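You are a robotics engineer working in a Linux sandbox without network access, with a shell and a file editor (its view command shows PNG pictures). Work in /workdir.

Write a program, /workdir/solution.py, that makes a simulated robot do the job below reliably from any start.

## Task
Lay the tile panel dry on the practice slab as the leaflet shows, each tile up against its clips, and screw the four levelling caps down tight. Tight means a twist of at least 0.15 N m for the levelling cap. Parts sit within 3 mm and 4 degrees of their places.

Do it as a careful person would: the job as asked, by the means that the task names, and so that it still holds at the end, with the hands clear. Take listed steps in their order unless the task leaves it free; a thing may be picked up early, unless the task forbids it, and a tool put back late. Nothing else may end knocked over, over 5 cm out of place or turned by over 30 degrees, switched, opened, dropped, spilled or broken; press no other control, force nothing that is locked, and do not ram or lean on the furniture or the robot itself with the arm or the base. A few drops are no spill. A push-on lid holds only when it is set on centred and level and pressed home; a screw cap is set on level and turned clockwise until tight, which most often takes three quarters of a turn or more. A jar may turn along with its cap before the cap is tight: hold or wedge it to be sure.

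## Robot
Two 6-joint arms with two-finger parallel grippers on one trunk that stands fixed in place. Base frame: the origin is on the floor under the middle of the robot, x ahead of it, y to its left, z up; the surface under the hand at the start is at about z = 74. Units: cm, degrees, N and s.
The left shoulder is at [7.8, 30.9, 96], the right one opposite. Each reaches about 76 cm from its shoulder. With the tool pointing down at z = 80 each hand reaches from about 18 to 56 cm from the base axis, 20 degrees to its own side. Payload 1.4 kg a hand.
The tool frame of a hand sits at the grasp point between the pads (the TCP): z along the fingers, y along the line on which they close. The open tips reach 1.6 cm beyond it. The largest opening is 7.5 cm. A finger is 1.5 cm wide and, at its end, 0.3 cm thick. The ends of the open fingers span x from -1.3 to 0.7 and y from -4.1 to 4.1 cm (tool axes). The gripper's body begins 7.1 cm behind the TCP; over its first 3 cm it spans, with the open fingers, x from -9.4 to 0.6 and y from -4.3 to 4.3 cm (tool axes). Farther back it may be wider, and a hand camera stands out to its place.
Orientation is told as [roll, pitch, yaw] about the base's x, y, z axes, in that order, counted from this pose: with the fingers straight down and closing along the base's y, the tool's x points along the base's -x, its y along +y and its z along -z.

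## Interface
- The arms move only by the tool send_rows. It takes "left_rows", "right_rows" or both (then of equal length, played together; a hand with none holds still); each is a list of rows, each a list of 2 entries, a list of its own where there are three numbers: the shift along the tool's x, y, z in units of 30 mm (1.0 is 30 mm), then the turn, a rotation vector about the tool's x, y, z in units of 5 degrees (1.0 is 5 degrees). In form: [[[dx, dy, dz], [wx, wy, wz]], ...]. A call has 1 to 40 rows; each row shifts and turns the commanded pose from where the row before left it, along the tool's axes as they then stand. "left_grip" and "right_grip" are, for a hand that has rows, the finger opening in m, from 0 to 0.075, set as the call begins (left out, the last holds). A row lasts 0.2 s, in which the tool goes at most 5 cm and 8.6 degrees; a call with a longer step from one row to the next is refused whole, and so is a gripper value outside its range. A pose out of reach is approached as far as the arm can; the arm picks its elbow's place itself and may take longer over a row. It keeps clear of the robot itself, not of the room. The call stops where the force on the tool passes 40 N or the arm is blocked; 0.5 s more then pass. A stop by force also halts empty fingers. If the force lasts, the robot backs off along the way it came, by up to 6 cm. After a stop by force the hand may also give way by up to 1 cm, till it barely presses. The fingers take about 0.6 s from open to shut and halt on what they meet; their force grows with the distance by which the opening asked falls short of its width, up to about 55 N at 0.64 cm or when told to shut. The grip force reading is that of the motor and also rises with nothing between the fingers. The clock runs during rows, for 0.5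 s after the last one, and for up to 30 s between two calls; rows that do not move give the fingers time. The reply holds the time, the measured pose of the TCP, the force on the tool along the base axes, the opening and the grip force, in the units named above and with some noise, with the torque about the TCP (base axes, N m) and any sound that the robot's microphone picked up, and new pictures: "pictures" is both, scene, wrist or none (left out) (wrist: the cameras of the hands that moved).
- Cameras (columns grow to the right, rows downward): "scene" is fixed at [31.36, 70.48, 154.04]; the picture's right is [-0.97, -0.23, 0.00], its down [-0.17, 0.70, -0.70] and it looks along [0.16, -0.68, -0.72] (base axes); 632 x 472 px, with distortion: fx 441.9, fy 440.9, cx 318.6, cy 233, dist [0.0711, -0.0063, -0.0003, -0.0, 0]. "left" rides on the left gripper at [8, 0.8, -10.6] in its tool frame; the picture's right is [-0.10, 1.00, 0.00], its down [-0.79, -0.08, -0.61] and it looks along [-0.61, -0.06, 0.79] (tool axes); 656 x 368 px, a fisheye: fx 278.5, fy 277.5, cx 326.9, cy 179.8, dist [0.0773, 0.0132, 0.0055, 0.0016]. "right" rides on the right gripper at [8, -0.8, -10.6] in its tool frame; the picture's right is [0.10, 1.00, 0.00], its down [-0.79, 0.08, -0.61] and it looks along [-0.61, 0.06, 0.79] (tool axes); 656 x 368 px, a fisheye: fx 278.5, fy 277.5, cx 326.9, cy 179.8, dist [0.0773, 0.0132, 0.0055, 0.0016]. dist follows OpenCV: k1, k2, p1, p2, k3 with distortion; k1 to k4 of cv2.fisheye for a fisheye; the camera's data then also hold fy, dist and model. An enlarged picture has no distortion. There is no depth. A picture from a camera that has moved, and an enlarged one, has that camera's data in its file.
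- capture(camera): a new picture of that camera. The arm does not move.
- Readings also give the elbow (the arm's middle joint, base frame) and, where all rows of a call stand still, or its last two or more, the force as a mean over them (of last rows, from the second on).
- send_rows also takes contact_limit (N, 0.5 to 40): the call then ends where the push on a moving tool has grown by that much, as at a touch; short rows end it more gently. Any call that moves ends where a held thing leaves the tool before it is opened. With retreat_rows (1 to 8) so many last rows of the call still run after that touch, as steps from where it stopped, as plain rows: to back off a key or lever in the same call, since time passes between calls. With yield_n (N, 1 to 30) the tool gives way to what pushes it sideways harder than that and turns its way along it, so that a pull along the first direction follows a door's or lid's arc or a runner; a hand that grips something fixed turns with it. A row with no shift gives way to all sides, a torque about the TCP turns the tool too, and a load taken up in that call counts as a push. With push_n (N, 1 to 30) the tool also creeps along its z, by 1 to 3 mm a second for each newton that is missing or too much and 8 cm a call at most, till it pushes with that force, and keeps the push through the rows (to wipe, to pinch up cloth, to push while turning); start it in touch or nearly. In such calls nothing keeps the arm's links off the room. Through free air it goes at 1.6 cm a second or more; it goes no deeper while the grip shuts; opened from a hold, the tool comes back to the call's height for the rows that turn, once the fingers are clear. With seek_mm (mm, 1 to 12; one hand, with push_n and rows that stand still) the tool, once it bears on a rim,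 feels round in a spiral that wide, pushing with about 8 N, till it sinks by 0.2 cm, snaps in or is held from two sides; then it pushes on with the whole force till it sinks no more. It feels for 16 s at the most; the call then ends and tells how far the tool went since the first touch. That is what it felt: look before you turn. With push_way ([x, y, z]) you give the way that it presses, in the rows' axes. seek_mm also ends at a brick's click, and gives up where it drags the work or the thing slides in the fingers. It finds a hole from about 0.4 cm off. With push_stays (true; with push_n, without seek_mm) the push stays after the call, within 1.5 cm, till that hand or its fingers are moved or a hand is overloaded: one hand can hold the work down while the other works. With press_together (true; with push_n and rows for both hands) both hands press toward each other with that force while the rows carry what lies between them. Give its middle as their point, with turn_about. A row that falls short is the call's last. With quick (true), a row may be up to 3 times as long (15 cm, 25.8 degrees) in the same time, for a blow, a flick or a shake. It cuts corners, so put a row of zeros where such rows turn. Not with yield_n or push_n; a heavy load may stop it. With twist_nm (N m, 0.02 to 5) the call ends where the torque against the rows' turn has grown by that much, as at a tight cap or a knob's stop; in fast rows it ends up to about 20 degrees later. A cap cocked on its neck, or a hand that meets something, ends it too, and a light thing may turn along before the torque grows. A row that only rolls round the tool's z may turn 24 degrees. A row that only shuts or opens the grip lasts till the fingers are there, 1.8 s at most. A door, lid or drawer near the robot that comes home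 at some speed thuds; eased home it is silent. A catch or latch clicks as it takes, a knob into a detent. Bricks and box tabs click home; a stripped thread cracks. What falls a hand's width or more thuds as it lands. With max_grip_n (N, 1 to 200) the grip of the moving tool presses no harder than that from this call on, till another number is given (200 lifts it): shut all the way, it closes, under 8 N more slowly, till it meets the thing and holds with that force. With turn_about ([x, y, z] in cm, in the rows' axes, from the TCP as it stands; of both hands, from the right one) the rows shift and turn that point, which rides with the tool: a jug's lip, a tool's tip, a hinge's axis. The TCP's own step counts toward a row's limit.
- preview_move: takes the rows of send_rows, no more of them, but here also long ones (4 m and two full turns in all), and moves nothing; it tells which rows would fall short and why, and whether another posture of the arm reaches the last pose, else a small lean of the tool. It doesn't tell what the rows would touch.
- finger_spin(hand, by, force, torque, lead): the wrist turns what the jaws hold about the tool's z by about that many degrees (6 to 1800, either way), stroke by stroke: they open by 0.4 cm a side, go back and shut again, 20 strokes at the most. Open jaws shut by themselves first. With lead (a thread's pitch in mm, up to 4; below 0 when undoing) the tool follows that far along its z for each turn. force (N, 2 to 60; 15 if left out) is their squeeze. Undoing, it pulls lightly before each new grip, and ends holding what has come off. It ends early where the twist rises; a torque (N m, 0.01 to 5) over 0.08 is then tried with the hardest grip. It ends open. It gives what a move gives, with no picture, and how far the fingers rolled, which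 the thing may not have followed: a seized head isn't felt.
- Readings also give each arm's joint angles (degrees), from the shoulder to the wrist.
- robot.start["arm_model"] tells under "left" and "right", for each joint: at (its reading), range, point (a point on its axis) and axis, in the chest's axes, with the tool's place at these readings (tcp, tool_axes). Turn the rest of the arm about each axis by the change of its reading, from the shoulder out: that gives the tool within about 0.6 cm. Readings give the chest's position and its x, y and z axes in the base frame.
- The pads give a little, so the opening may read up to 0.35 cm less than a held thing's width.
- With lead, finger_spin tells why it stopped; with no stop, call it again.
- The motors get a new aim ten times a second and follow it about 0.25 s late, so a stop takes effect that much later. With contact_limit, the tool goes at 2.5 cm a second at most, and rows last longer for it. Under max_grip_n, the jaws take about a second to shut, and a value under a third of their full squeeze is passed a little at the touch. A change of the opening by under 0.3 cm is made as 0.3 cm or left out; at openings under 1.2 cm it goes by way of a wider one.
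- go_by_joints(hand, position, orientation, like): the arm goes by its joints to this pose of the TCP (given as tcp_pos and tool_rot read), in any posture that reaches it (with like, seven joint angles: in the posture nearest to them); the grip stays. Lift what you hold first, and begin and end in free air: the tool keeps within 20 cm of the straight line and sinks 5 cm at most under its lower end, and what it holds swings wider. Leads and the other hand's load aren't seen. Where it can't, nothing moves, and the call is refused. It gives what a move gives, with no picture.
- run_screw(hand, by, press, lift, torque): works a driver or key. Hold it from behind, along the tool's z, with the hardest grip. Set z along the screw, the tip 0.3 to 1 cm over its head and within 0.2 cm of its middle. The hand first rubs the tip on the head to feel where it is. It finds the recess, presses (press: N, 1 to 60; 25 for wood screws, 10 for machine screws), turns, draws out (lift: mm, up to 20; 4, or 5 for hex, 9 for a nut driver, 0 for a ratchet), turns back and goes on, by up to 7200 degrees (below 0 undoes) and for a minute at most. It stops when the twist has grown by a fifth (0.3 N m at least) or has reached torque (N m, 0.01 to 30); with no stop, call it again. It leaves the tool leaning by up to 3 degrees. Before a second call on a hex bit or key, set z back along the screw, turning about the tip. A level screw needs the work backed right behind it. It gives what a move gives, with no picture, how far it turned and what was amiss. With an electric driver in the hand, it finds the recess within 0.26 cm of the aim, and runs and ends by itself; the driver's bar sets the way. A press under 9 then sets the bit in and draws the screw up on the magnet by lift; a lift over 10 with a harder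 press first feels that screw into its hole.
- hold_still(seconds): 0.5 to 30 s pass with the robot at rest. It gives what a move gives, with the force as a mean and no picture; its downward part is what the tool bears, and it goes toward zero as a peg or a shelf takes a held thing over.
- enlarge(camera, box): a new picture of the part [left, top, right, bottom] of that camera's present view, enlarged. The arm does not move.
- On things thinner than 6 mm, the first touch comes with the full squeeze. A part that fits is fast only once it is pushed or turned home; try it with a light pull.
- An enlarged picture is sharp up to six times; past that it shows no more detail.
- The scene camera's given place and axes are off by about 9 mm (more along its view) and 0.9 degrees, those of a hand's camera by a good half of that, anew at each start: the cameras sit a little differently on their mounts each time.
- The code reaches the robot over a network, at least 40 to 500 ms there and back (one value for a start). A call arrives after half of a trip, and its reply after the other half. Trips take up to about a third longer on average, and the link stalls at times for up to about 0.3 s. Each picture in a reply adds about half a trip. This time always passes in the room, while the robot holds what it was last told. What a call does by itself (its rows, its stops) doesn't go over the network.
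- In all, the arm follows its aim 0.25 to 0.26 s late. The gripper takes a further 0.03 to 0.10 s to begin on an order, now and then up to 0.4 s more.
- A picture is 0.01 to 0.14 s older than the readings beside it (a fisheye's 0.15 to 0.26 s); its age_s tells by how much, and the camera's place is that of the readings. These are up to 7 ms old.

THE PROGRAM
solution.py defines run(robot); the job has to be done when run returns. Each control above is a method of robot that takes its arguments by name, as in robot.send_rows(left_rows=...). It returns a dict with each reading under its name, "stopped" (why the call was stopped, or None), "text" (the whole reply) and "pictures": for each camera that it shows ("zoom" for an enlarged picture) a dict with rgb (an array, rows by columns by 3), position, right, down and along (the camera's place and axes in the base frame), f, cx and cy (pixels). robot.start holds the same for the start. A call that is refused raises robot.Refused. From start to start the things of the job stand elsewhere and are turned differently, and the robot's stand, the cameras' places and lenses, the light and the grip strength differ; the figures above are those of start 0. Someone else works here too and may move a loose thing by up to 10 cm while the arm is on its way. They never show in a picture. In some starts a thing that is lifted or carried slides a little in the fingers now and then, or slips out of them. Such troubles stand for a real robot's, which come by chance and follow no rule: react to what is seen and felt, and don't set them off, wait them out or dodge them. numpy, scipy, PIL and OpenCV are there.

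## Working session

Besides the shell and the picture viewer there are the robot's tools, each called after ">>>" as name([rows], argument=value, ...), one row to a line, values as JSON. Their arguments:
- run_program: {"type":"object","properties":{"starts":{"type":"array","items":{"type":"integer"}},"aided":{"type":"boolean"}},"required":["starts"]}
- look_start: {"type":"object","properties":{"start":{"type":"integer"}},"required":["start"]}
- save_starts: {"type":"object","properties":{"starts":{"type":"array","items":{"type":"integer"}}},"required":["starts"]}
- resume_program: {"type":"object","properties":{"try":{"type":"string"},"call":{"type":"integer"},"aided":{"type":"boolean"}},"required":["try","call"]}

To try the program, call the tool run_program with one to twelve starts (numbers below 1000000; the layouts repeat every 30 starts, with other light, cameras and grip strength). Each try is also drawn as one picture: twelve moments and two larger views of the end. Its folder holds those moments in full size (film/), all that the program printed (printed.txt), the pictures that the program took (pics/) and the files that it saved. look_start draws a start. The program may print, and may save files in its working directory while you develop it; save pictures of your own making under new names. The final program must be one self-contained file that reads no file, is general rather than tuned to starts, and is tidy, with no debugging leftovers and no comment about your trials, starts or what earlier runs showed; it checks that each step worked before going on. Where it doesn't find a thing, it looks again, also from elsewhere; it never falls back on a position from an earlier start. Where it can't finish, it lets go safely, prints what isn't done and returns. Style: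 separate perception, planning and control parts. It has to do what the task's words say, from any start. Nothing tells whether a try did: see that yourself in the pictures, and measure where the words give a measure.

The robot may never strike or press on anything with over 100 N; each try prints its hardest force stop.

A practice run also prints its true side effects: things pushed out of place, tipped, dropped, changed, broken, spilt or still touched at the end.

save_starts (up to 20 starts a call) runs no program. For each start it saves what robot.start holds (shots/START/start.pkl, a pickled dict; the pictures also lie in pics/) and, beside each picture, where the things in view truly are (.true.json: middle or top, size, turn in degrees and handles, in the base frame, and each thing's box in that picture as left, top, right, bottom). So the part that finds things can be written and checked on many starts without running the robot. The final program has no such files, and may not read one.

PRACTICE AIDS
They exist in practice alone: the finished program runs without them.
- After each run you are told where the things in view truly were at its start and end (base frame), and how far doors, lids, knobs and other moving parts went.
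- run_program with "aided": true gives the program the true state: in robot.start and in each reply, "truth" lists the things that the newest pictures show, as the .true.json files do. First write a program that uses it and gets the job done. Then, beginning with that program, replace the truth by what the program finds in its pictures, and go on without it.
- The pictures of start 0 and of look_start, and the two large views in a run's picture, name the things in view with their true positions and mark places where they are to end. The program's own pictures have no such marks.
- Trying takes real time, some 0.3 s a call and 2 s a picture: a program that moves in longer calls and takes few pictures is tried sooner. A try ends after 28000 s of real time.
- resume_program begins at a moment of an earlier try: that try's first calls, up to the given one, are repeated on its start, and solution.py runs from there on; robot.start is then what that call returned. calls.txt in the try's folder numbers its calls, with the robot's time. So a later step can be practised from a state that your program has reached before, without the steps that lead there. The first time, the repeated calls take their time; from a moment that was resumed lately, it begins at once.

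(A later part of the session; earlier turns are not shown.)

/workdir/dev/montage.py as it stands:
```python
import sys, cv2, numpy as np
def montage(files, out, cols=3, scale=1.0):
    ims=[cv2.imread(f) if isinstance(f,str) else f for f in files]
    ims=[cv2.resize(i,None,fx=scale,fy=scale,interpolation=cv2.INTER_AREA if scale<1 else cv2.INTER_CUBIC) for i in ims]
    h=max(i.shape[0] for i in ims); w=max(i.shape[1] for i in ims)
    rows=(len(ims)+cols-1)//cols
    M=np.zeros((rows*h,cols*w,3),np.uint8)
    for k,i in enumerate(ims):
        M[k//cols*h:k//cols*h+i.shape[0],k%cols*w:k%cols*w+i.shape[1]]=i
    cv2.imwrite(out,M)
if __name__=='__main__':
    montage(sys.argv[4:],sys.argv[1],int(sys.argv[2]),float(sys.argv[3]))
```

View /workdir/dev/view/m.png

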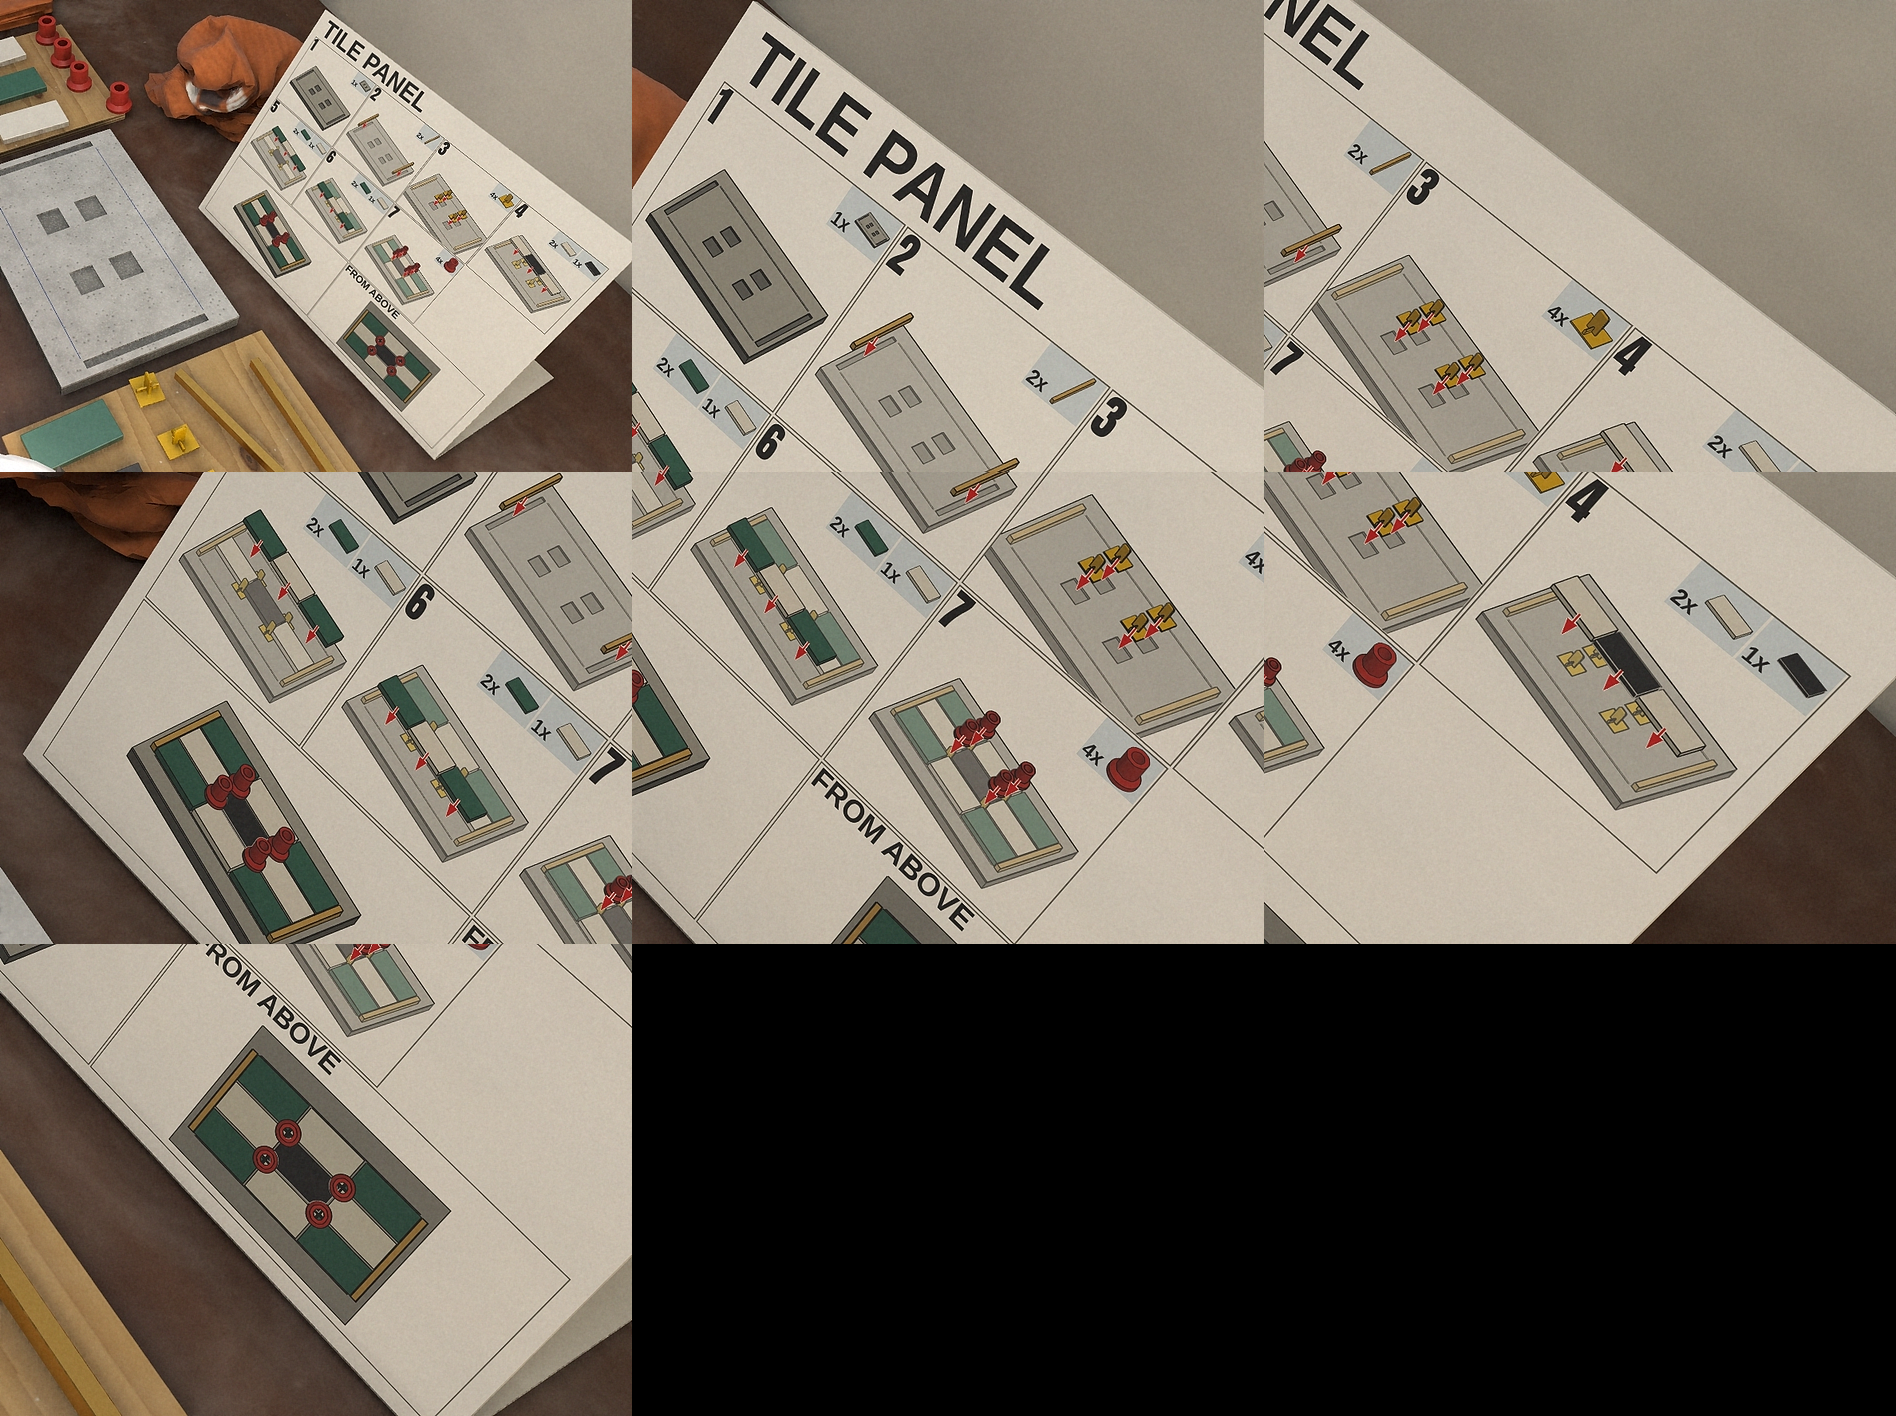

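View /workdir/runs/003_start2/film.png

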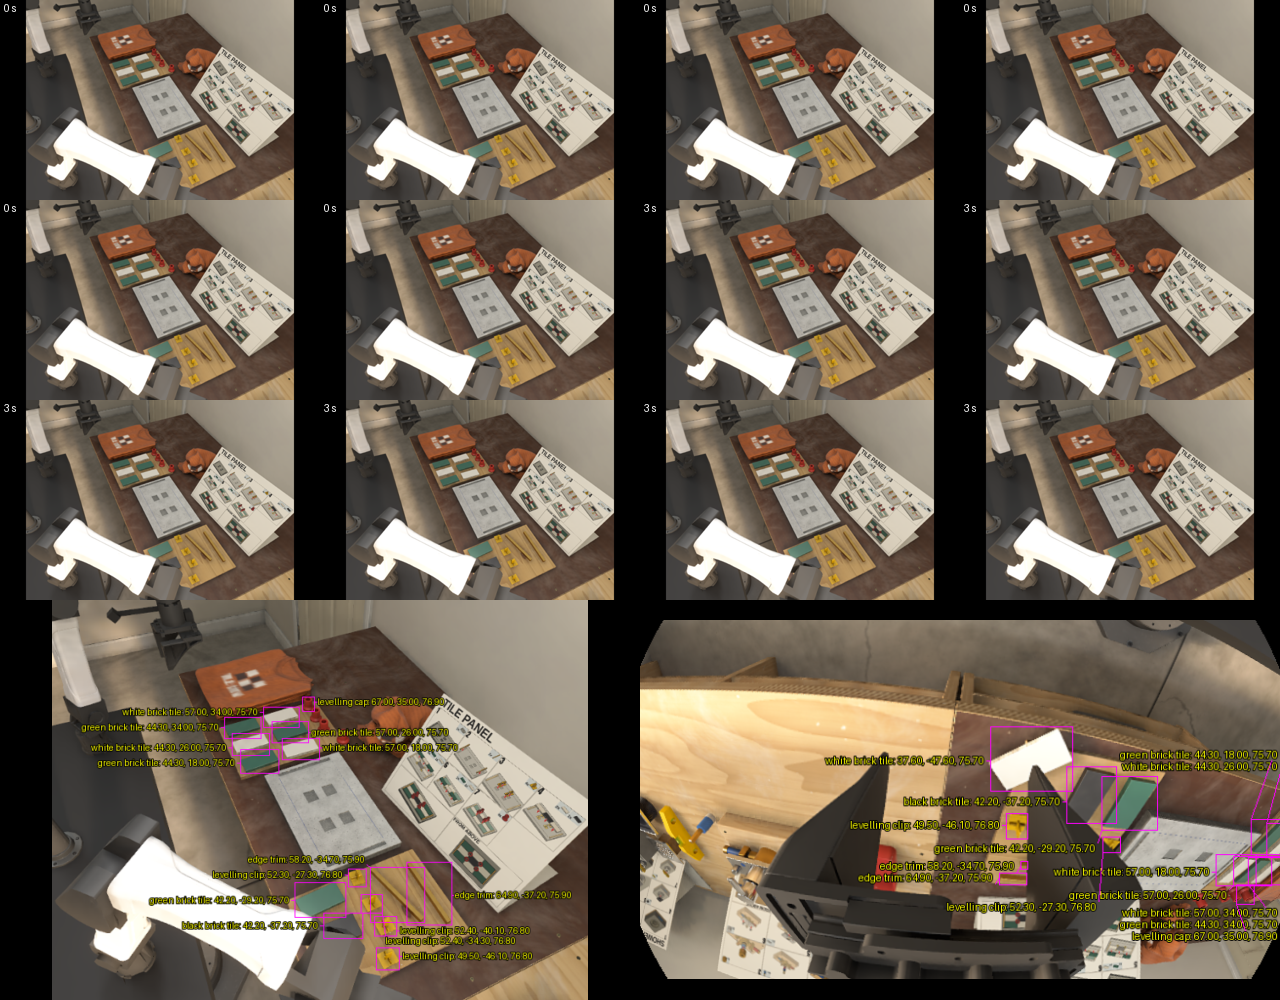

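```bash
cd /workdir; P=runs/003_start2/pics; python3 dev/montage.py dev/view/m.png 2 1.4 $P/008_zoom.png $P/009_zoom.png $P/010_zoom.png; python3 - <<'E'
import json,glob
import numpy as np
for s in range(30):
    d=json.load(open(f'shots/{s}/pics/000_scene.true.json'))
    c=json.load(open(f'shots/{s}/pics/000_scene.json'))
    print(s,c['position'],c['f'],' | '.join(f"{t['name'][0]+t['name'].split()[-1][:2]} {t['centre'][0]},{t['centre'][1]},{t['centre'][2]} {t['yaw']:.0f}"+(f" T{t['tilt']}" if t['tilt'] else '') for t in d['things']))
E
```

```text
0 [31.36, 70.48, 154.04] 441.9 bti 42.3,-33.3,75.7 -1 | wti 44.3,30.4,75.7 -1 | wti 57.1,38.3,75.7 1 | wti 39.3,-42.2,75.7 -36 | gti 44.4,38.4,75.7 -1 | gti 38.7,19.8,75.7 -86 | wti 56.9,22.3,75.7 -3 | gti 57.0,30.3,75.7 -1 | gti 42.1,-25.3,75.7 3 | lcl 52.3,-24.4,76.8 1 | lcl 52.4,-30.2,76.8 1 | lcl 52.5,-35.9,76.8 1 | lcl 50.8,-44.4,76.8 74 | etr 61.7,-43.9,75.9 -173 | etr 65.0,-32.8,75.9 1 | lca 67.1,39.1,76.9 -91
1 [-18.8, -50.02, 196.42] 631.2 bti 38.8,-28.6,75.7 -4 | wti 39.6,35.2,75.7 -1 | wti 52.5,42.9,75.7 1 | wti 38.5,-36.6,75.7 -4 | gti 39.8,43.2,75.7 -1 | gti 39.4,27.2,75.7 1 | wti 52.1,26.9,75.7 -3 | gti 52.3,34.9,75.7 -1 | gti 39.1,-20.6,75.7 0 | lcl 51.0,-18.9,76.8 -3 | lcl 49.1,-26.1,76.8 -2 | lcl 49.9,-32.0,76.8 113 | lcl 48.9,-39.4,76.8 -126 | etr 56.0,-29.2,75.9 -2 | etr 59.5,-29.2,75.9 -177 | lca 62.5,43.7,76.9 -91
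2 [23.76, -70.0, 163.85] 503.1 bti 42.2,-37.2,75.7 -2 | wti 44.3,26.0,75.7 0 | wti 57.0,34.0,75.7 2 | wti 37.6,-47.6,75.7 131 | gti 44.3,34.0,75.7 0 | gti 44.3,18.0,75.7 2 | wti 57.0,18.0,75.7 -2 | gti 57.0,26.0,75.7 0 | gti 42.2,-29.2,75.7 2 | lcl 52.3,-27.3,76.8 84 | lcl 52.4,-34.3,76.8 0 | lcl 52.4,-40.1,76.8 0 | lcl 49.5,-46.1,76.8 -180 | etr 58.2,-34.7,75.9 -166 | etr 64.9,-37.2,75.9 0 | lca 67.0,35.0,76.9 -90
3 [50.8, -71.18, 154.05] 408.9 bti 36.6,-28.4,75.7 -2 | wti 38.0,36.0,75.7 0 | wti 50.7,44.0,75.7 2 | wti 38.2,-40.5,75.6 -112 T12 | gti 38.0,44.0,75.7 0 | gti 38.0,28.0,75.7 2 | wti 50.7,28.0,75.7 -2 | gti 50.7,36.0,75.7 0 | gti 36.5,-20.4,75.7 2 | lcl 49.4,-18.6,76.8 -161 | lcl 45.6,-23.9,76.8 87 | lcl 46.8,-31.2,76.8 0 | lcl 46.8,-37.0,76.8 0 | etr 52.4,-37.3,75.9 2 | etr 59.3,-28.3,75.9 0 | lca 60.7,45.0,76.9 -90
4 [5.33, -53.29, 168.92] 472.1 bti 37.7,-34.1,75.7 -3 | wti 39.3,31.0,75.7 0 | wti 52.0,39.0,75.7 2 | wti 33.4,-43.7,75.7 -16 | gti 39.3,39.0,75.7 0 | gti 39.3,23.0,75.7 2 | wti 52.0,23.0,75.7 -2 | gti 52.0,31.0,75.7 0 | gti 31.6,-25.9,75.7 -2 | lcl 50.4,-23.3,76.8 61 | lcl 47.9,-31.3,76.8 -1 | lcl 42.7,-41.1,76.8 -9 | lcl 47.8,-42.9,76.8 -1 | etr 54.9,-34.3,75.9 -1 | etr 60.2,-40.0,75.9 -170 | lca 62.0,40.0,76.9 -90
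5 [-58.87, 87.02, 195.96] 631.2 bti 38.2,-34.5,75.7 3 | wti 40.8,30.7,75.7 0 | wti 53.6,38.6,75.7 2 | wti 38.9,-42.4,75.7 3 | gti 40.9,38.7,75.7 0 | gti 40.7,22.7,75.7 2 | wti 52.2,20.8,75.7 177 | gti 53.5,30.6,75.7 0 | gti 37.5,-26.5,75.7 7 | lcl 47.9,-23.6,76.8 -36 | lcl 48.1,-30.6,76.8 5 | lcl 50.2,-35.6,76.8 58 | lcl 52.2,-44.4,76.8 -165 | etr 55.3,-32.9,75.9 5 | etr 60.8,-32.4,75.9 5 | lca 63.6,39.5,76.9 -90
6 [21.03, -49.18, 171.09] 469.0 bti 44.3,-28.0,75.7 -2 | wti 44.3,36.0,75.7 0 | wti 57.0,44.0,75.7 2 | wti 39.5,-39.7,75.7 -122 T12 | gti 44.3,44.0,75.7 0 | gti 39.1,26.2,75.7 -93 | wti 57.0,28.0,75.7 -2 | gti 57.0,36.0,75.7 0 | gti 44.3,-20.0,75.7 2 | lcl 54.5,-19.3,76.8 0 | lcl 54.5,-25.1,76.8 0 | lcl 54.5,-30.9,76.8 0 | lcl 54.5,-36.7,76.8 0 | etr 61.5,-28.0,75.9 0 | etr 62.0,-44.2,74.5 90 T90 | lca 67.0,45.0,76.9 -90
7 [41.04, 60.15, 169.21] 427.2 bti 42.6,-32.6,75.7 -3 | wti 44.3,31.0,75.7 0 | wti 57.0,39.0,75.7 2 | wti 36.6,-43.4,75.7 127 | gti 44.3,39.0,75.7 0 | gti 42.3,24.0,75.7 -4 | wti 57.0,23.0,75.7 -2 | gti 57.0,31.0,75.7 0 | gti 42.6,-24.6,75.7 1 | lcl 52.8,-24.0,76.8 -1 | lcl 54.1,-29.5,76.8 87 | lcl 52.7,-35.6,76.8 -1 | lcl 46.6,-43.2,76.8 10 | etr 62.1,-35.1,75.9 4 | etr 65.3,-32.8,75.9 -1 | lca 67.0,40.0,76.9 -90
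8 [21.46, -70.19, 163.1] 458.9 bti 37.6,-42.4,75.7 -4 | wti 39.3,21.0,75.7 0 | wti 52.0,29.0,75.7 2 | wti 37.3,-50.4,75.7 -4 | gti 39.3,29.0,75.7 0 | gti 32.7,12.0,75.7 88 | wti 52.0,13.0,75.7 -2 | gti 52.0,21.0,75.7 0 | gti 37.9,-34.5,75.7 0 | lcl 48.7,-33.0,76.8 -56 | lcl 47.9,-39.9,76.8 -2 | lcl 49.8,-45.7,76.8 52 | lcl 48.1,-53.7,76.8 -141 | etr 54.8,-43.0,75.9 -2 | etr 61.0,-45.1,75.9 -170 | lca 62.0,30.0,76.9 -90
9 [10.23, -54.46, 169.57] 451.6 bti 38.3,-45.7,75.7 -1 | wti 39.1,19.7,75.7 2 | wti 51.5,28.1,75.7 4 | wti 33.2,-53.3,75.7 -7 | gti 38.8,27.7,75.7 2 | gti 37.5,11.1,75.7 -4 | wti 52.0,12.1,75.7 0 | gti 51.8,20.1,75.7 2 | gti 38.1,-37.7,75.7 3 | lcl 50.4,-35.1,76.8 -62 | lcl 48.4,-42.6,76.8 1 | lcl 48.5,-48.4,76.8 1 | lcl 48.6,-54.2,76.8 1 | etr 55.5,-45.4,75.9 1 | etr 61.0,-45.3,75.9 1 | lca 61.5,29.4,76.9 -88
10 [39.22, -62.58, 170.17] 383.3 bti 42.3,-37.8,75.7 -1 | wti 44.3,26.0,75.7 0 | wti 57.0,34.0,75.7 2 | wti 40.1,-47.5,75.7 -125 | gti 44.3,34.0,75.7 0 | gti 44.3,18.0,75.7 2 | wti 57.0,18.0,75.7 -2 | gti 57.0,26.0,75.7 0 | gti 42.1,-29.8,75.7 3 | lcl 53.4,-29.8,76.8 -151 | lcl 52.4,-34.7,76.8 1 | lcl 52.5,-40.5,76.8 1 | lcl 53.6,-49.0,76.8 -177 | etr 60.9,-42.7,75.9 -171 | etr 65.0,-37.4,75.9 1 | lca 67.0,35.0,76.9 -90
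11 [-35.52, -80.9, 226.6] 631.2 bti 32.3,-27.7,75.7 -6 | wti 34.3,36.0,75.7 0 | wti 47.0,44.0,75.7 2 | wti 30.0,-38.8,75.7 -104 | gti 34.3,44.0,75.7 0 | gti 26.4,24.6,75.3 -92 T19 | wti 47.0,28.0,75.7 -2 | gti 47.0,36.0,75.7 0 | gti 32.9,-19.8,75.7 -2 | lcl 43.1,-19.8,76.8 -4 | lcl 41.4,-24.7,76.8 -93 | lcl 42.3,-31.4,76.8 -4 | lcl 40.0,-39.7,76.8 -149 | etr 49.5,-29.0,75.9 -4 | etr 54.9,-29.4,75.9 -4 | lca 57.0,45.0,76.9 -90
12 [34.67, -73.03, 151.03] 503.4 bti 40.4,-23.5,75.7 -174 | wti 44.3,41.0,75.7 0 | wti 57.0,49.0,75.7 2 | wti 43.1,-30.9,75.7 -5 | gti 44.3,49.0,75.7 0 | gti 44.3,33.0,75.7 2 | wti 57.0,33.0,75.7 -2 | gti 57.0,41.0,75.7 0 | gti 44.0,-14.9,75.7 -1 | lcl 54.2,-14.8,76.8 -3 | lcl 53.9,-20.5,76.8 -3 | lcl 53.6,-26.3,76.8 -3 | lcl 53.3,-32.1,76.8 -3 | etr 60.7,-23.8,75.9 -3 | etr 64.5,-22.5,75.9 177 | lca 67.0,50.0,76.9 -90
13 [11.25, -45.25, 170.95] 423.3 bti 37.5,-28.8,75.7 -4 | wti 39.3,36.0,75.7 0 | wti 52.0,44.0,75.7 2 | wti 33.4,-39.5,75.7 19 | gti 39.3,44.0,75.7 0 | gti 39.3,28.0,75.7 2 | wti 52.0,28.0,75.7 -2 | gti 52.0,36.0,75.7 0 | gti 37.7,-20.8,75.7 0 | lcl 51.8,-19.6,76.8 -148 | lcl 47.8,-26.2,76.8 -2 | lcl 47.6,-32.0,76.8 -2 | lcl 43.7,-39.4,76.8 179 | etr 53.4,-35.4,75.9 -4 | etr 61.0,-36.5,75.9 -4 | lca 62.0,45.0,76.9 -90
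14 [-47.31, 91.15, 210.43] 631.2 bti 29.9,-43.8,75.7 3 | wti 36.1,20.6,75.7 -1 | wti 48.9,28.5,75.7 1 | wti 34.1,-54.5,75.7 -164 | gti 36.2,28.6,75.7 -1 | gti 36.1,12.6,75.7 1 | wti 48.8,12.5,75.7 -3 | gti 48.8,20.5,75.7 -1 | gti 29.9,-33.8,75.7 167 | lcl 39.9,-33.3,76.8 149 | lcl 40.9,-39.3,76.8 25 | lcl 38.3,-46.6,76.8 80 | lcl 45.0,-56.2,76.3 -90 T39 | etr 50.1,-43.5,75.9 0 | etr 57.2,-51.5,75.9 6 | lca 58.9,29.4,76.9 -91
15 [17.29, -2.32, 186.11] 478.7 bti 42.4,-27.3,75.7 -4 | wti 44.3,36.0,75.7 0 | wti 57.0,44.0,75.7 2 | wti 37.8,-37.8,75.7 83 | gti 44.3,44.0,75.7 0 | gti 44.3,28.0,75.7 2 | wti 57.0,28.0,75.7 -2 | gti 57.0,36.0,75.7 0 | gti 42.7,-19.3,75.7 0 | lcl 53.0,-19.1,76.8 -2 | lcl 54.4,-25.3,76.8 164 | lcl 52.5,-30.6,76.8 -2 | lcl 54.7,-37.5,76.8 -114 | etr 59.6,-28.0,75.9 -2 | etr 65.1,-28.3,75.9 -2 | lca 67.0,45.0,76.9 -90
16 [-54.86, -69.51, 161.16] 631.2 bti 34.3,-33.0,75.7 -2 | wti 34.3,31.0,75.7 0 | wti 47.0,39.0,75.7 2 | wti 36.0,-44.7,75.7 -60 T12 | gti 34.3,39.0,75.7 0 | gti 29.8,22.6,75.7 -161 | wti 47.0,23.0,75.7 -2 | gti 47.0,31.0,75.7 0 | gti 34.3,-25.0,75.7 2 | lcl 44.5,-24.3,76.8 0 | lcl 44.5,-30.1,76.8 0 | lcl 44.5,-35.9,76.8 0 | lcl 44.5,-41.7,76.8 0 | etr 51.5,-33.0,75.9 0 | etr 58.1,-40.6,75.9 -170 | lca 57.0,40.0,76.9 -90
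17 [-14.77, -105.06, 221.56] 631.2 bti 37.1,-43.5,75.7 -178 | wti 38.8,20.2,75.7 0 | wti 51.4,28.3,75.7 2 | wti 39.0,-52.3,75.7 0 | gti 38.7,28.2,75.7 0 | gti 38.8,12.2,75.7 2 | wti 51.5,12.3,75.7 -2 | gti 51.5,20.3,75.7 0 | gti 38.6,-36.3,75.7 4 | lcl 50.9,-34.2,76.8 116 | lcl 48.9,-41.1,76.8 2 | lcl 50.8,-47.6,76.8 -47 | lcl 49.2,-52.7,76.8 2 | etr 56.0,-43.8,75.9 2 | etr 61.5,-43.7,75.9 2 | lca 61.4,29.3,76.9 -90
18 [-18.17, 95.4, 222.34] 631.2 bti 39.3,-28.0,75.7 -2 | wti 40.9,35.9,75.7 -1 | wti 53.7,43.7,75.7 1 | wti 39.3,-36.0,75.7 -2 | gti 41.0,43.9,75.7 -1 | gti 40.8,27.9,75.7 1 | wti 53.5,27.8,75.7 -3 | gti 53.6,35.7,75.7 -1 | gti 36.7,-20.1,75.7 -1 | lcl 49.5,-19.3,76.8 0 | lcl 49.5,-25.1,76.8 0 | lcl 49.5,-30.9,76.8 0 | lcl 50.5,-40.8,76.3 28 T25 | etr 56.5,-28.0,75.9 0 | etr 62.0,-28.0,75.9 0 | lca 63.8,44.6,76.9 -91
19 [39.29, 73.89, 148.21] 471.4 bti 32.9,-38.2,75.7 174 | wti 39.3,26.0,75.7 0 | wti 52.0,34.0,75.7 2 | wti 31.8,-46.2,75.7 178 | gti 39.3,34.0,75.7 0 | gti 39.3,18.0,75.7 2 | wti 52.0,18.0,75.7 -2 | gti 52.0,26.0,75.7 0 | gti 37.7,-29.2,75.7 2 | lcl 47.9,-28.6,76.8 0 | lcl 41.6,-34.8,76.8 6 | lcl 50.3,-36.5,76.8 -75 | lcl 44.6,-49.7,76.5 25 T34 | etr 54.9,-37.3,75.9 0 | etr 60.4,-37.3,75.9 0 | lca 62.0,35.0,76.9 -90
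20 [21.43, -59.45, 170.99] 477.0 bti 38.5,-38.8,75.7 0 | wti 36.7,25.3,75.7 0 | wti 49.4,33.3,75.7 2 | wti 38.9,-46.8,75.7 0 | gti 36.7,33.3,75.7 0 | gti 36.7,17.3,75.7 2 | wti 49.4,17.3,75.7 -2 | gti 49.4,25.3,75.7 0 | gti 38.2,-30.8,75.7 4 | lcl 48.4,-29.7,76.8 2 | lcl 48.6,-35.5,76.8 2 | lcl 49.5,-44.4,76.8 -171 | lcl 51.0,-50.9,76.4 -153 T30 | etr 56.9,-45.1,75.9 171 | etr 62.4,-35.0,75.9 175 | lca 59.4,34.3,76.9 -90
21 [3.08, 126.87, 209.19] 631.2 bti 37.9,-22.6,75.7 -1 | wti 40.1,39.9,75.7 1 | wti 52.6,48.2,75.7 3 | wti 33.3,-29.3,75.7 -177 | gti 39.9,47.9,75.7 1 | gti 40.3,31.9,75.7 3 | wti 53.0,32.2,75.7 -1 | gti 52.8,40.2,75.7 1 | gti 34.1,-14.4,75.7 2 | lcl 48.0,-13.7,76.8 1 | lcl 48.1,-19.5,76.8 1 | lcl 48.2,-25.3,76.8 1 | lcl 52.0,-33.7,76.8 -160 | etr 55.1,-22.3,75.9 1 | etr 60.6,-22.2,75.9 1 | lca 62.5,49.5,76.9 -89
22 [16.01, 86.25, 183.33] 612.3 bti 38.2,-38.6,75.7 -3 | wti 40.4,25.5,75.7 -1 | wti 53.2,33.4,75.7 1 | wti 33.4,-48.2,75.7 -25 | gti 40.5,33.5,75.7 -1 | gti 40.3,17.5,75.7 1 | wti 53.0,17.4,75.7 -3 | gti 53.1,25.4,75.7 -1 | gti 38.4,-30.6,75.7 1 | lcl 47.1,-28.8,76.8 117 | lcl 48.4,-35.9,76.8 -1 | lcl 48.3,-41.7,76.8 -1 | lcl 49.9,-49.0,76.8 -150 | etr 55.4,-39.0,75.9 -1 | etr 57.8,-37.0,75.9 -1 | lca 63.2,34.3,76.9 -91
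23 [21.41, -125.44, 207.2] 631.2 bti 42.7,-28.7,75.7 1 | wti 44.3,36.0,75.7 0 | wti 57.0,44.0,75.7 2 | wti 43.1,-36.7,75.7 1 | gti 42.2,43.3,75.7 175 | gti 44.3,28.0,75.7 2 | wti 57.0,28.0,75.7 -2 | gti 57.0,36.0,75.7 0 | gti 42.4,-20.7,75.7 5 | lcl 52.5,-19.5,76.8 3 | lcl 52.8,-25.3,76.8 3 | lcl 51.3,-33.8,76.8 96 | lcl 52.1,-39.4,76.8 -90 | etr 58.8,-34.8,75.9 -176 | etr 63.2,-24.4,75.9 173 | lca 67.0,45.0,76.9 -90
24 [-20.91, -94.6, 220.84] 631.2 bti 32.4,-28.8,75.7 0 | wti 34.3,36.0,75.7 0 | wti 47.0,44.0,75.7 2 | wti 26.7,-37.2,75.7 -7 | gti 34.3,44.0,75.7 0 | gti 34.3,28.0,75.7 2 | wti 47.0,28.0,75.7 -2 | gti 47.0,36.0,75.7 0 | gti 32.1,-20.8,75.7 4 | lcl 45.0,-20.4,76.8 88 | lcl 42.5,-25.5,76.8 2 | lcl 45.3,-31.2,76.8 -69 | lcl 42.9,-37.1,76.8 2 | etr 49.6,-28.2,75.9 2 | etr 54.0,-34.9,75.9 10 | lca 57.0,45.0,76.9 -90
25 [14.16, -54.89, 165.33] 421.0 bti 39.3,-33.0,75.7 -2 | wti 33.3,31.0,75.7 1 | wti 51.1,38.2,75.7 3 | wti 36.2,-44.6,75.7 75 T13 | gti 38.4,38.0,75.7 1 | gti 38.6,22.0,75.7 3 | wti 51.3,22.2,75.7 -1 | gti 51.2,30.2,75.7 1 | gti 39.3,-25.0,75.7 2 | lcl 49.5,-24.3,76.8 0 | lcl 49.5,-30.1,76.8 0 | lcl 49.5,-35.9,76.8 0 | lcl 44.0,-43.9,76.8 95 | etr 56.5,-33.0,75.9 0 | etr 62.8,-31.3,75.9 178 | lca 61.1,39.3,76.9 -89
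26 [24.48, -85.9, 199.2] 578.1 bti 44.3,-38.0,75.7 -2 | wti 44.3,26.0,75.7 0 | wti 57.0,34.0,75.7 2 | wti 41.2,-50.2,75.5 -9 T18 | gti 44.3,34.0,75.7 0 | gti 41.3,17.8,75.7 -1 | wti 57.0,18.0,75.7 -2 | gti 57.0,26.0,75.7 0 | gti 44.3,-30.0,75.7 2 | lcl 54.5,-29.3,76.8 0 | lcl 53.0,-38.4,76.8 62 | lcl 56.9,-44.1,76.8 176 | lcl 55.3,-51.0,76.1 0 T35 | etr 61.5,-38.0,75.9 0 | etr 67.0,-38.0,75.9 0 | lca 67.0,35.0,76.9 -90
27 [-36.82, 108.03, 204.22] 631.2 bti 33.1,-29.9,75.7 -1 | wti 34.3,36.0,75.7 0 | wti 47.0,44.0,75.7 2 | wti 27.7,-39.3,75.7 -1 | gti 34.3,44.0,75.7 0 | gti 34.3,28.0,75.7 2 | wti 46.7,27.0,75.7 -23 | gti 47.0,36.0,75.7 0 | gti 33.0,-21.9,75.7 3 | lcl 43.2,-21.1,76.8 1 | lcl 43.3,-26.9,76.8 1 | lcl 43.3,-32.7,76.8 1 | lcl 41.5,-38.7,76.8 77 | etr 52.9,-31.0,75.9 -3 | etr 55.8,-29.6,75.9 1 | lca 57.0,45.0,76.9 -90
28 [41.58, -81.09, 142.39] 464.0 bti 37.7,-27.7,75.7 1 | wti 39.3,36.0,75.7 0 | wti 52.0,44.0,75.7 2 | wti 35.5,-37.9,75.7 -114 | gti 39.3,44.0,75.7 0 | gti 39.3,28.0,75.7 2 | wti 52.0,28.0,75.7 -2 | gti 52.0,36.0,75.7 0 | gti 37.5,-21.1,75.7 -179 | lcl 47.5,-18.5,76.8 3 | lcl 47.8,-24.3,76.8 3 | lcl 48.0,-30.1,76.8 3 | lcl 49.1,-39.7,76.5 -146 T31 | etr 54.9,-26.9,75.9 3 | etr 61.9,-34.7,75.9 2 | lca 62.0,45.0,76.9 -90
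29 [-6.23, -119.66, 205.68] 631.2 bti 39.3,-28.0,75.7 -2 | wti 38.4,35.8,75.7 -1 | wti 51.2,43.7,75.7 1 | wti 40.0,-38.1,75.7 93 | gti 33.5,42.7,75.7 5 | gti 38.3,27.8,75.7 1 | wti 51.0,27.7,75.7 -3 | gti 51.1,35.7,75.7 -1 | gti 39.3,-20.0,75.7 2 | lcl 49.5,-19.3,76.8 0 | lcl 49.5,-25.1,76.8 0 | lcl 50.0,-34.4,76.8 23 | lcl 49.3,-41.4,76.1 178 T27 | etr 57.8,-37.8,75.9 174 | etr 62.0,-28.0,75.9 0 | lca 61.2,44.6,76.9 -91
```

View /workdir/dev/view/m.png

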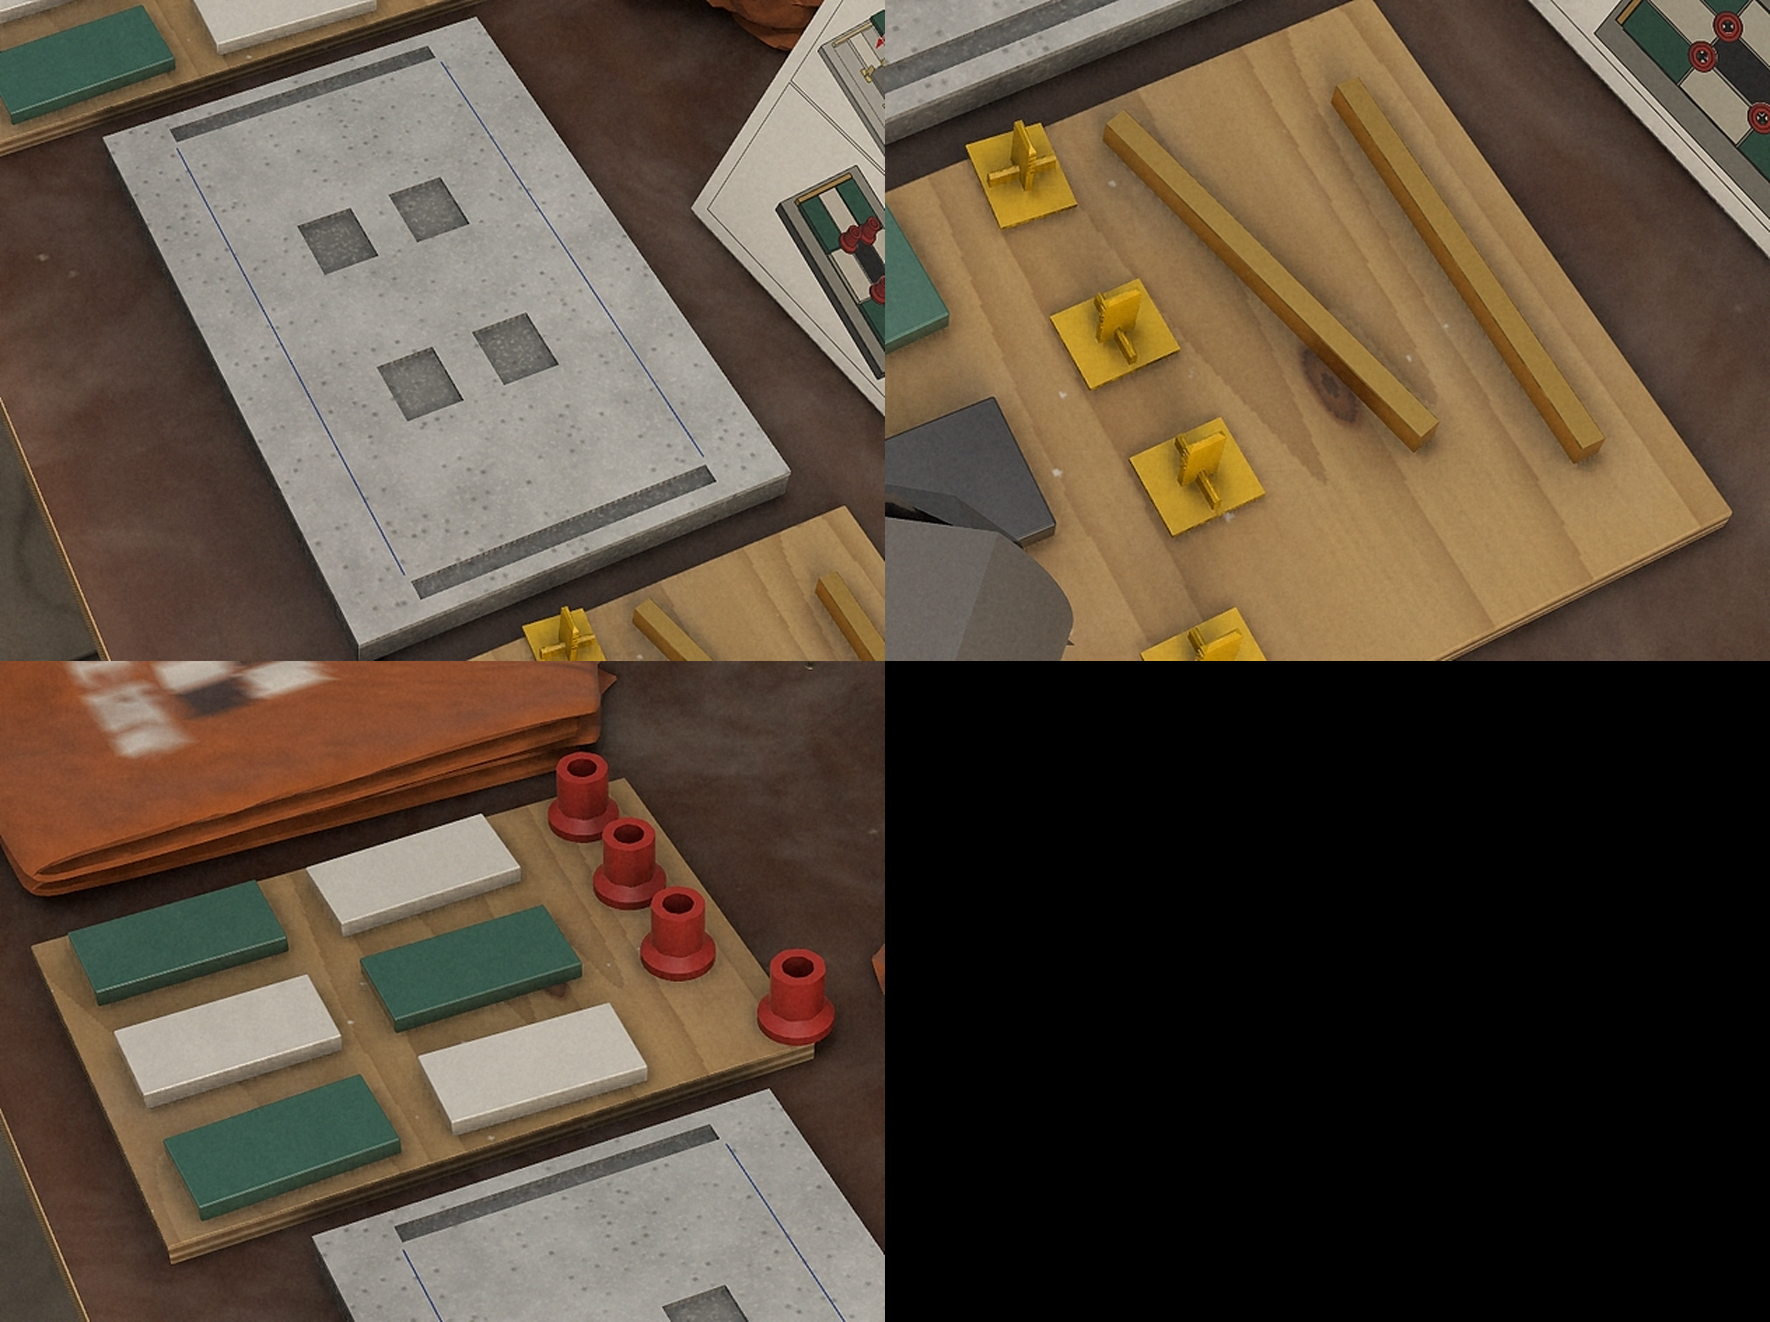

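```bash
cd /workdir; cat > dev/kin0.py <<'E'
import pickle, numpy as np
from scipy.spatial.transform import Rotation as Rot
np.set_printoptions(precision=3,suppress=True,linewidth=160)
for s in (0,2,5):
  d=pickle.load(open(f'shots/{s}/start.pkl','rb'))
  for h in ('left','right'):
    m=d['arm_model'][h]
    P=np.array(m['point']);A=np.array(m['axis']);q=np.array(m['at'])
    tcp=np.array(m['tcp']);R=np.array(m['tool_axes']).T
    # undo to zero
    idx=[0,1,3,4,5,6]
    for k in idx[::-1]:
        r=Rot.from_rotvec(A[k]/np.linalg.norm(A[k])*np.radians(-q[k])).as_matrix()
        for j in idx:
            if j>k: P[j]=P[k]+r@(P[j]-P[k]);A[j]=r@A[j]
        tcp=P[k]+r@(tcp-P[k]);R=r@R
    if s==0: print(h);print(P[idx]);print(A[idx]);print(tcp);print(R)
    else: print(s,h,tcp)
    if s==0: print(m['range'])
import json
c=json.load(open('runs/003_start2/pics/008_zoom.json'));print(c)
def bp(u,v,z):
    u/=1.4;v/=1.4
    d=np.array(c['right'])*(u-c['cx'])/c['f']+np.array(c['down'])*(v-c['cy'])/c['f']+np.array(c['along'])
    p=np.array(c['position']);return p+d*(z-p[2])/d[2]
for n,pts in dict(slab=[(103,138),(476,17),(790,473),(359,646)],p1=[(298,225),(352,208),(378,255),(324,274)],p2=[(389,193),(442,177),(469,222),(416,241)],p3=[(377,366),(433,346),(463,400),(407,421)],p4=[(472,331),(526,313),(558,365),(504,384)],g1=[(170,128),(430,46),(436,58),(177,142)],g2=[(412,582),(706,465),(716,481),(421,599)]).items():
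    Q=np.array([bp(*p,75.8) for p in pts]);print(n,Q[:,:2].round(2).tolist(),Q.mean(0),np.linalg.norm(Q-np.roll(Q,1,0),axis=1))
E
python3 dev/kin0.py; python3 dev/montage.py dev/view/m.png 4 0.8 shots/{9,10,11,12,13,14,15,16,17,18,19,20}/pics/000_scene.png;  python3 dev/montage.py dev/view/m2.png 3 0.9 shots/{21,22,23,24,25,26,27,28,29}/pics/000_scene.png
```

```text
left
[[ 6.    30.    -4.09 ]
 [ 8.004 29.998  0.   ]
 [ 8.003 29.996 26.404]
 [ 2.004 29.998 50.902]
 [-1.95  29.998 58.304]
 [ 2.005 26.468 58.304]]
[[ 0.  0. -1.]
 [-0.  1.  0.]
 [-0.  1.  0.]
 [-0.  1.  0.]
 [-1. -0.  0.]
 [-0.  1.  0.]]
[ 6.402 13.371 58.312]
[[ 1.  0.  0.]
 [ 0.  0. -1.]
 [-0.  1. -0.]]
[[-148.0, 173.0], [-88.0, 118.0], [0.0, 0.0], [2.0, 175.0], [-88.0, 88.0], [2.0, 178.0], [-118.0, 118.0]]
right
[[  6.    -30.     -4.09 ]
 [  7.996 -30.001   0.   ]
 [  8.001 -30.     26.398]
 [  2.002 -30.     50.895]
 [ -1.953 -30.004  58.287]
 [  1.996 -26.467  58.279]]
[[ 0.  0.  1.]
 [ 0.  1.  0.]
 [ 0.  1.  0.]
 [ 0.  1. -0.]
 [ 1. -0.  0.]
 [ 0.  1. -0.]]
[  6.398 -13.373  58.277]
[[ 1. -0.  0.]
 [ 0. -0.  1.]
 [-0. -1. -0.]]
[[-148.0, 173.0], [-88.0, 118.0], [0.0, 0.0], [2.0, 175.0], [-88.0, 88.0], [2.0, 178.0], [-118.0, 118.0]]
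2 left [ 6.393 13.376 58.307]
2 right [  6.397 -13.368  58.303]
5 left [ 6.393 13.372 58.304]
5 right [  6.395 -13.369  58.315]
{'position': [23.76, -70.0, 163.85], 'right': [0.9097, -0.4153, 0.0], 'down': [-0.3192, -0.6991, -0.6398], 'along': [0.2657, 0.582, -0.7685], 'f': 1532.8, 'cx': 281.3, 'cy': 176.9, 'age_s': 0.031}
slab [[42.75, 10.65], [65.9, 10.69], [65.92, -24.49], [42.78, -24.45]] [54.338 -6.9   75.8  ] [35.108 23.141 35.182 23.136]
p1 [[50.17, 0.27], [53.3, 0.17], [53.22, -3.43], [50.09, -3.43]] [51.697 -1.606 75.8  ] [3.704 3.137 3.601 3.132]
p2 [[55.57, 0.32], [58.7, 0.17], [58.64, -3.36], [55.48, -3.39]] [57.098 -1.564 75.8  ] [3.711 3.134 3.539 3.163]
p3 [[50.16, -10.11], [53.3, -10.14], [53.22, -13.86], [50.12, -13.86]] [ 51.7   -11.991  75.8  ] [3.744 3.146 3.716 3.109]
p4 [[55.55, -10.1], [58.62, -10.2], [58.59, -13.89], [55.55, -13.82]] [ 57.079 -12.004  75.8  ] [3.723 3.075 3.689 3.043]
g1 [[46.42, 9.82], [62.42, 9.64], [62.32, 8.61], [46.4, 8.66]] [54.391  9.18  75.8  ] [ 1.159 15.999  1.032 15.921]
g2 [[46.44, -22.38], [62.4, -22.37], [62.38, -23.39], [46.44, -23.39]] [ 54.417 -22.881  75.8  ] [ 1.01  15.958  1.022 15.935]
```

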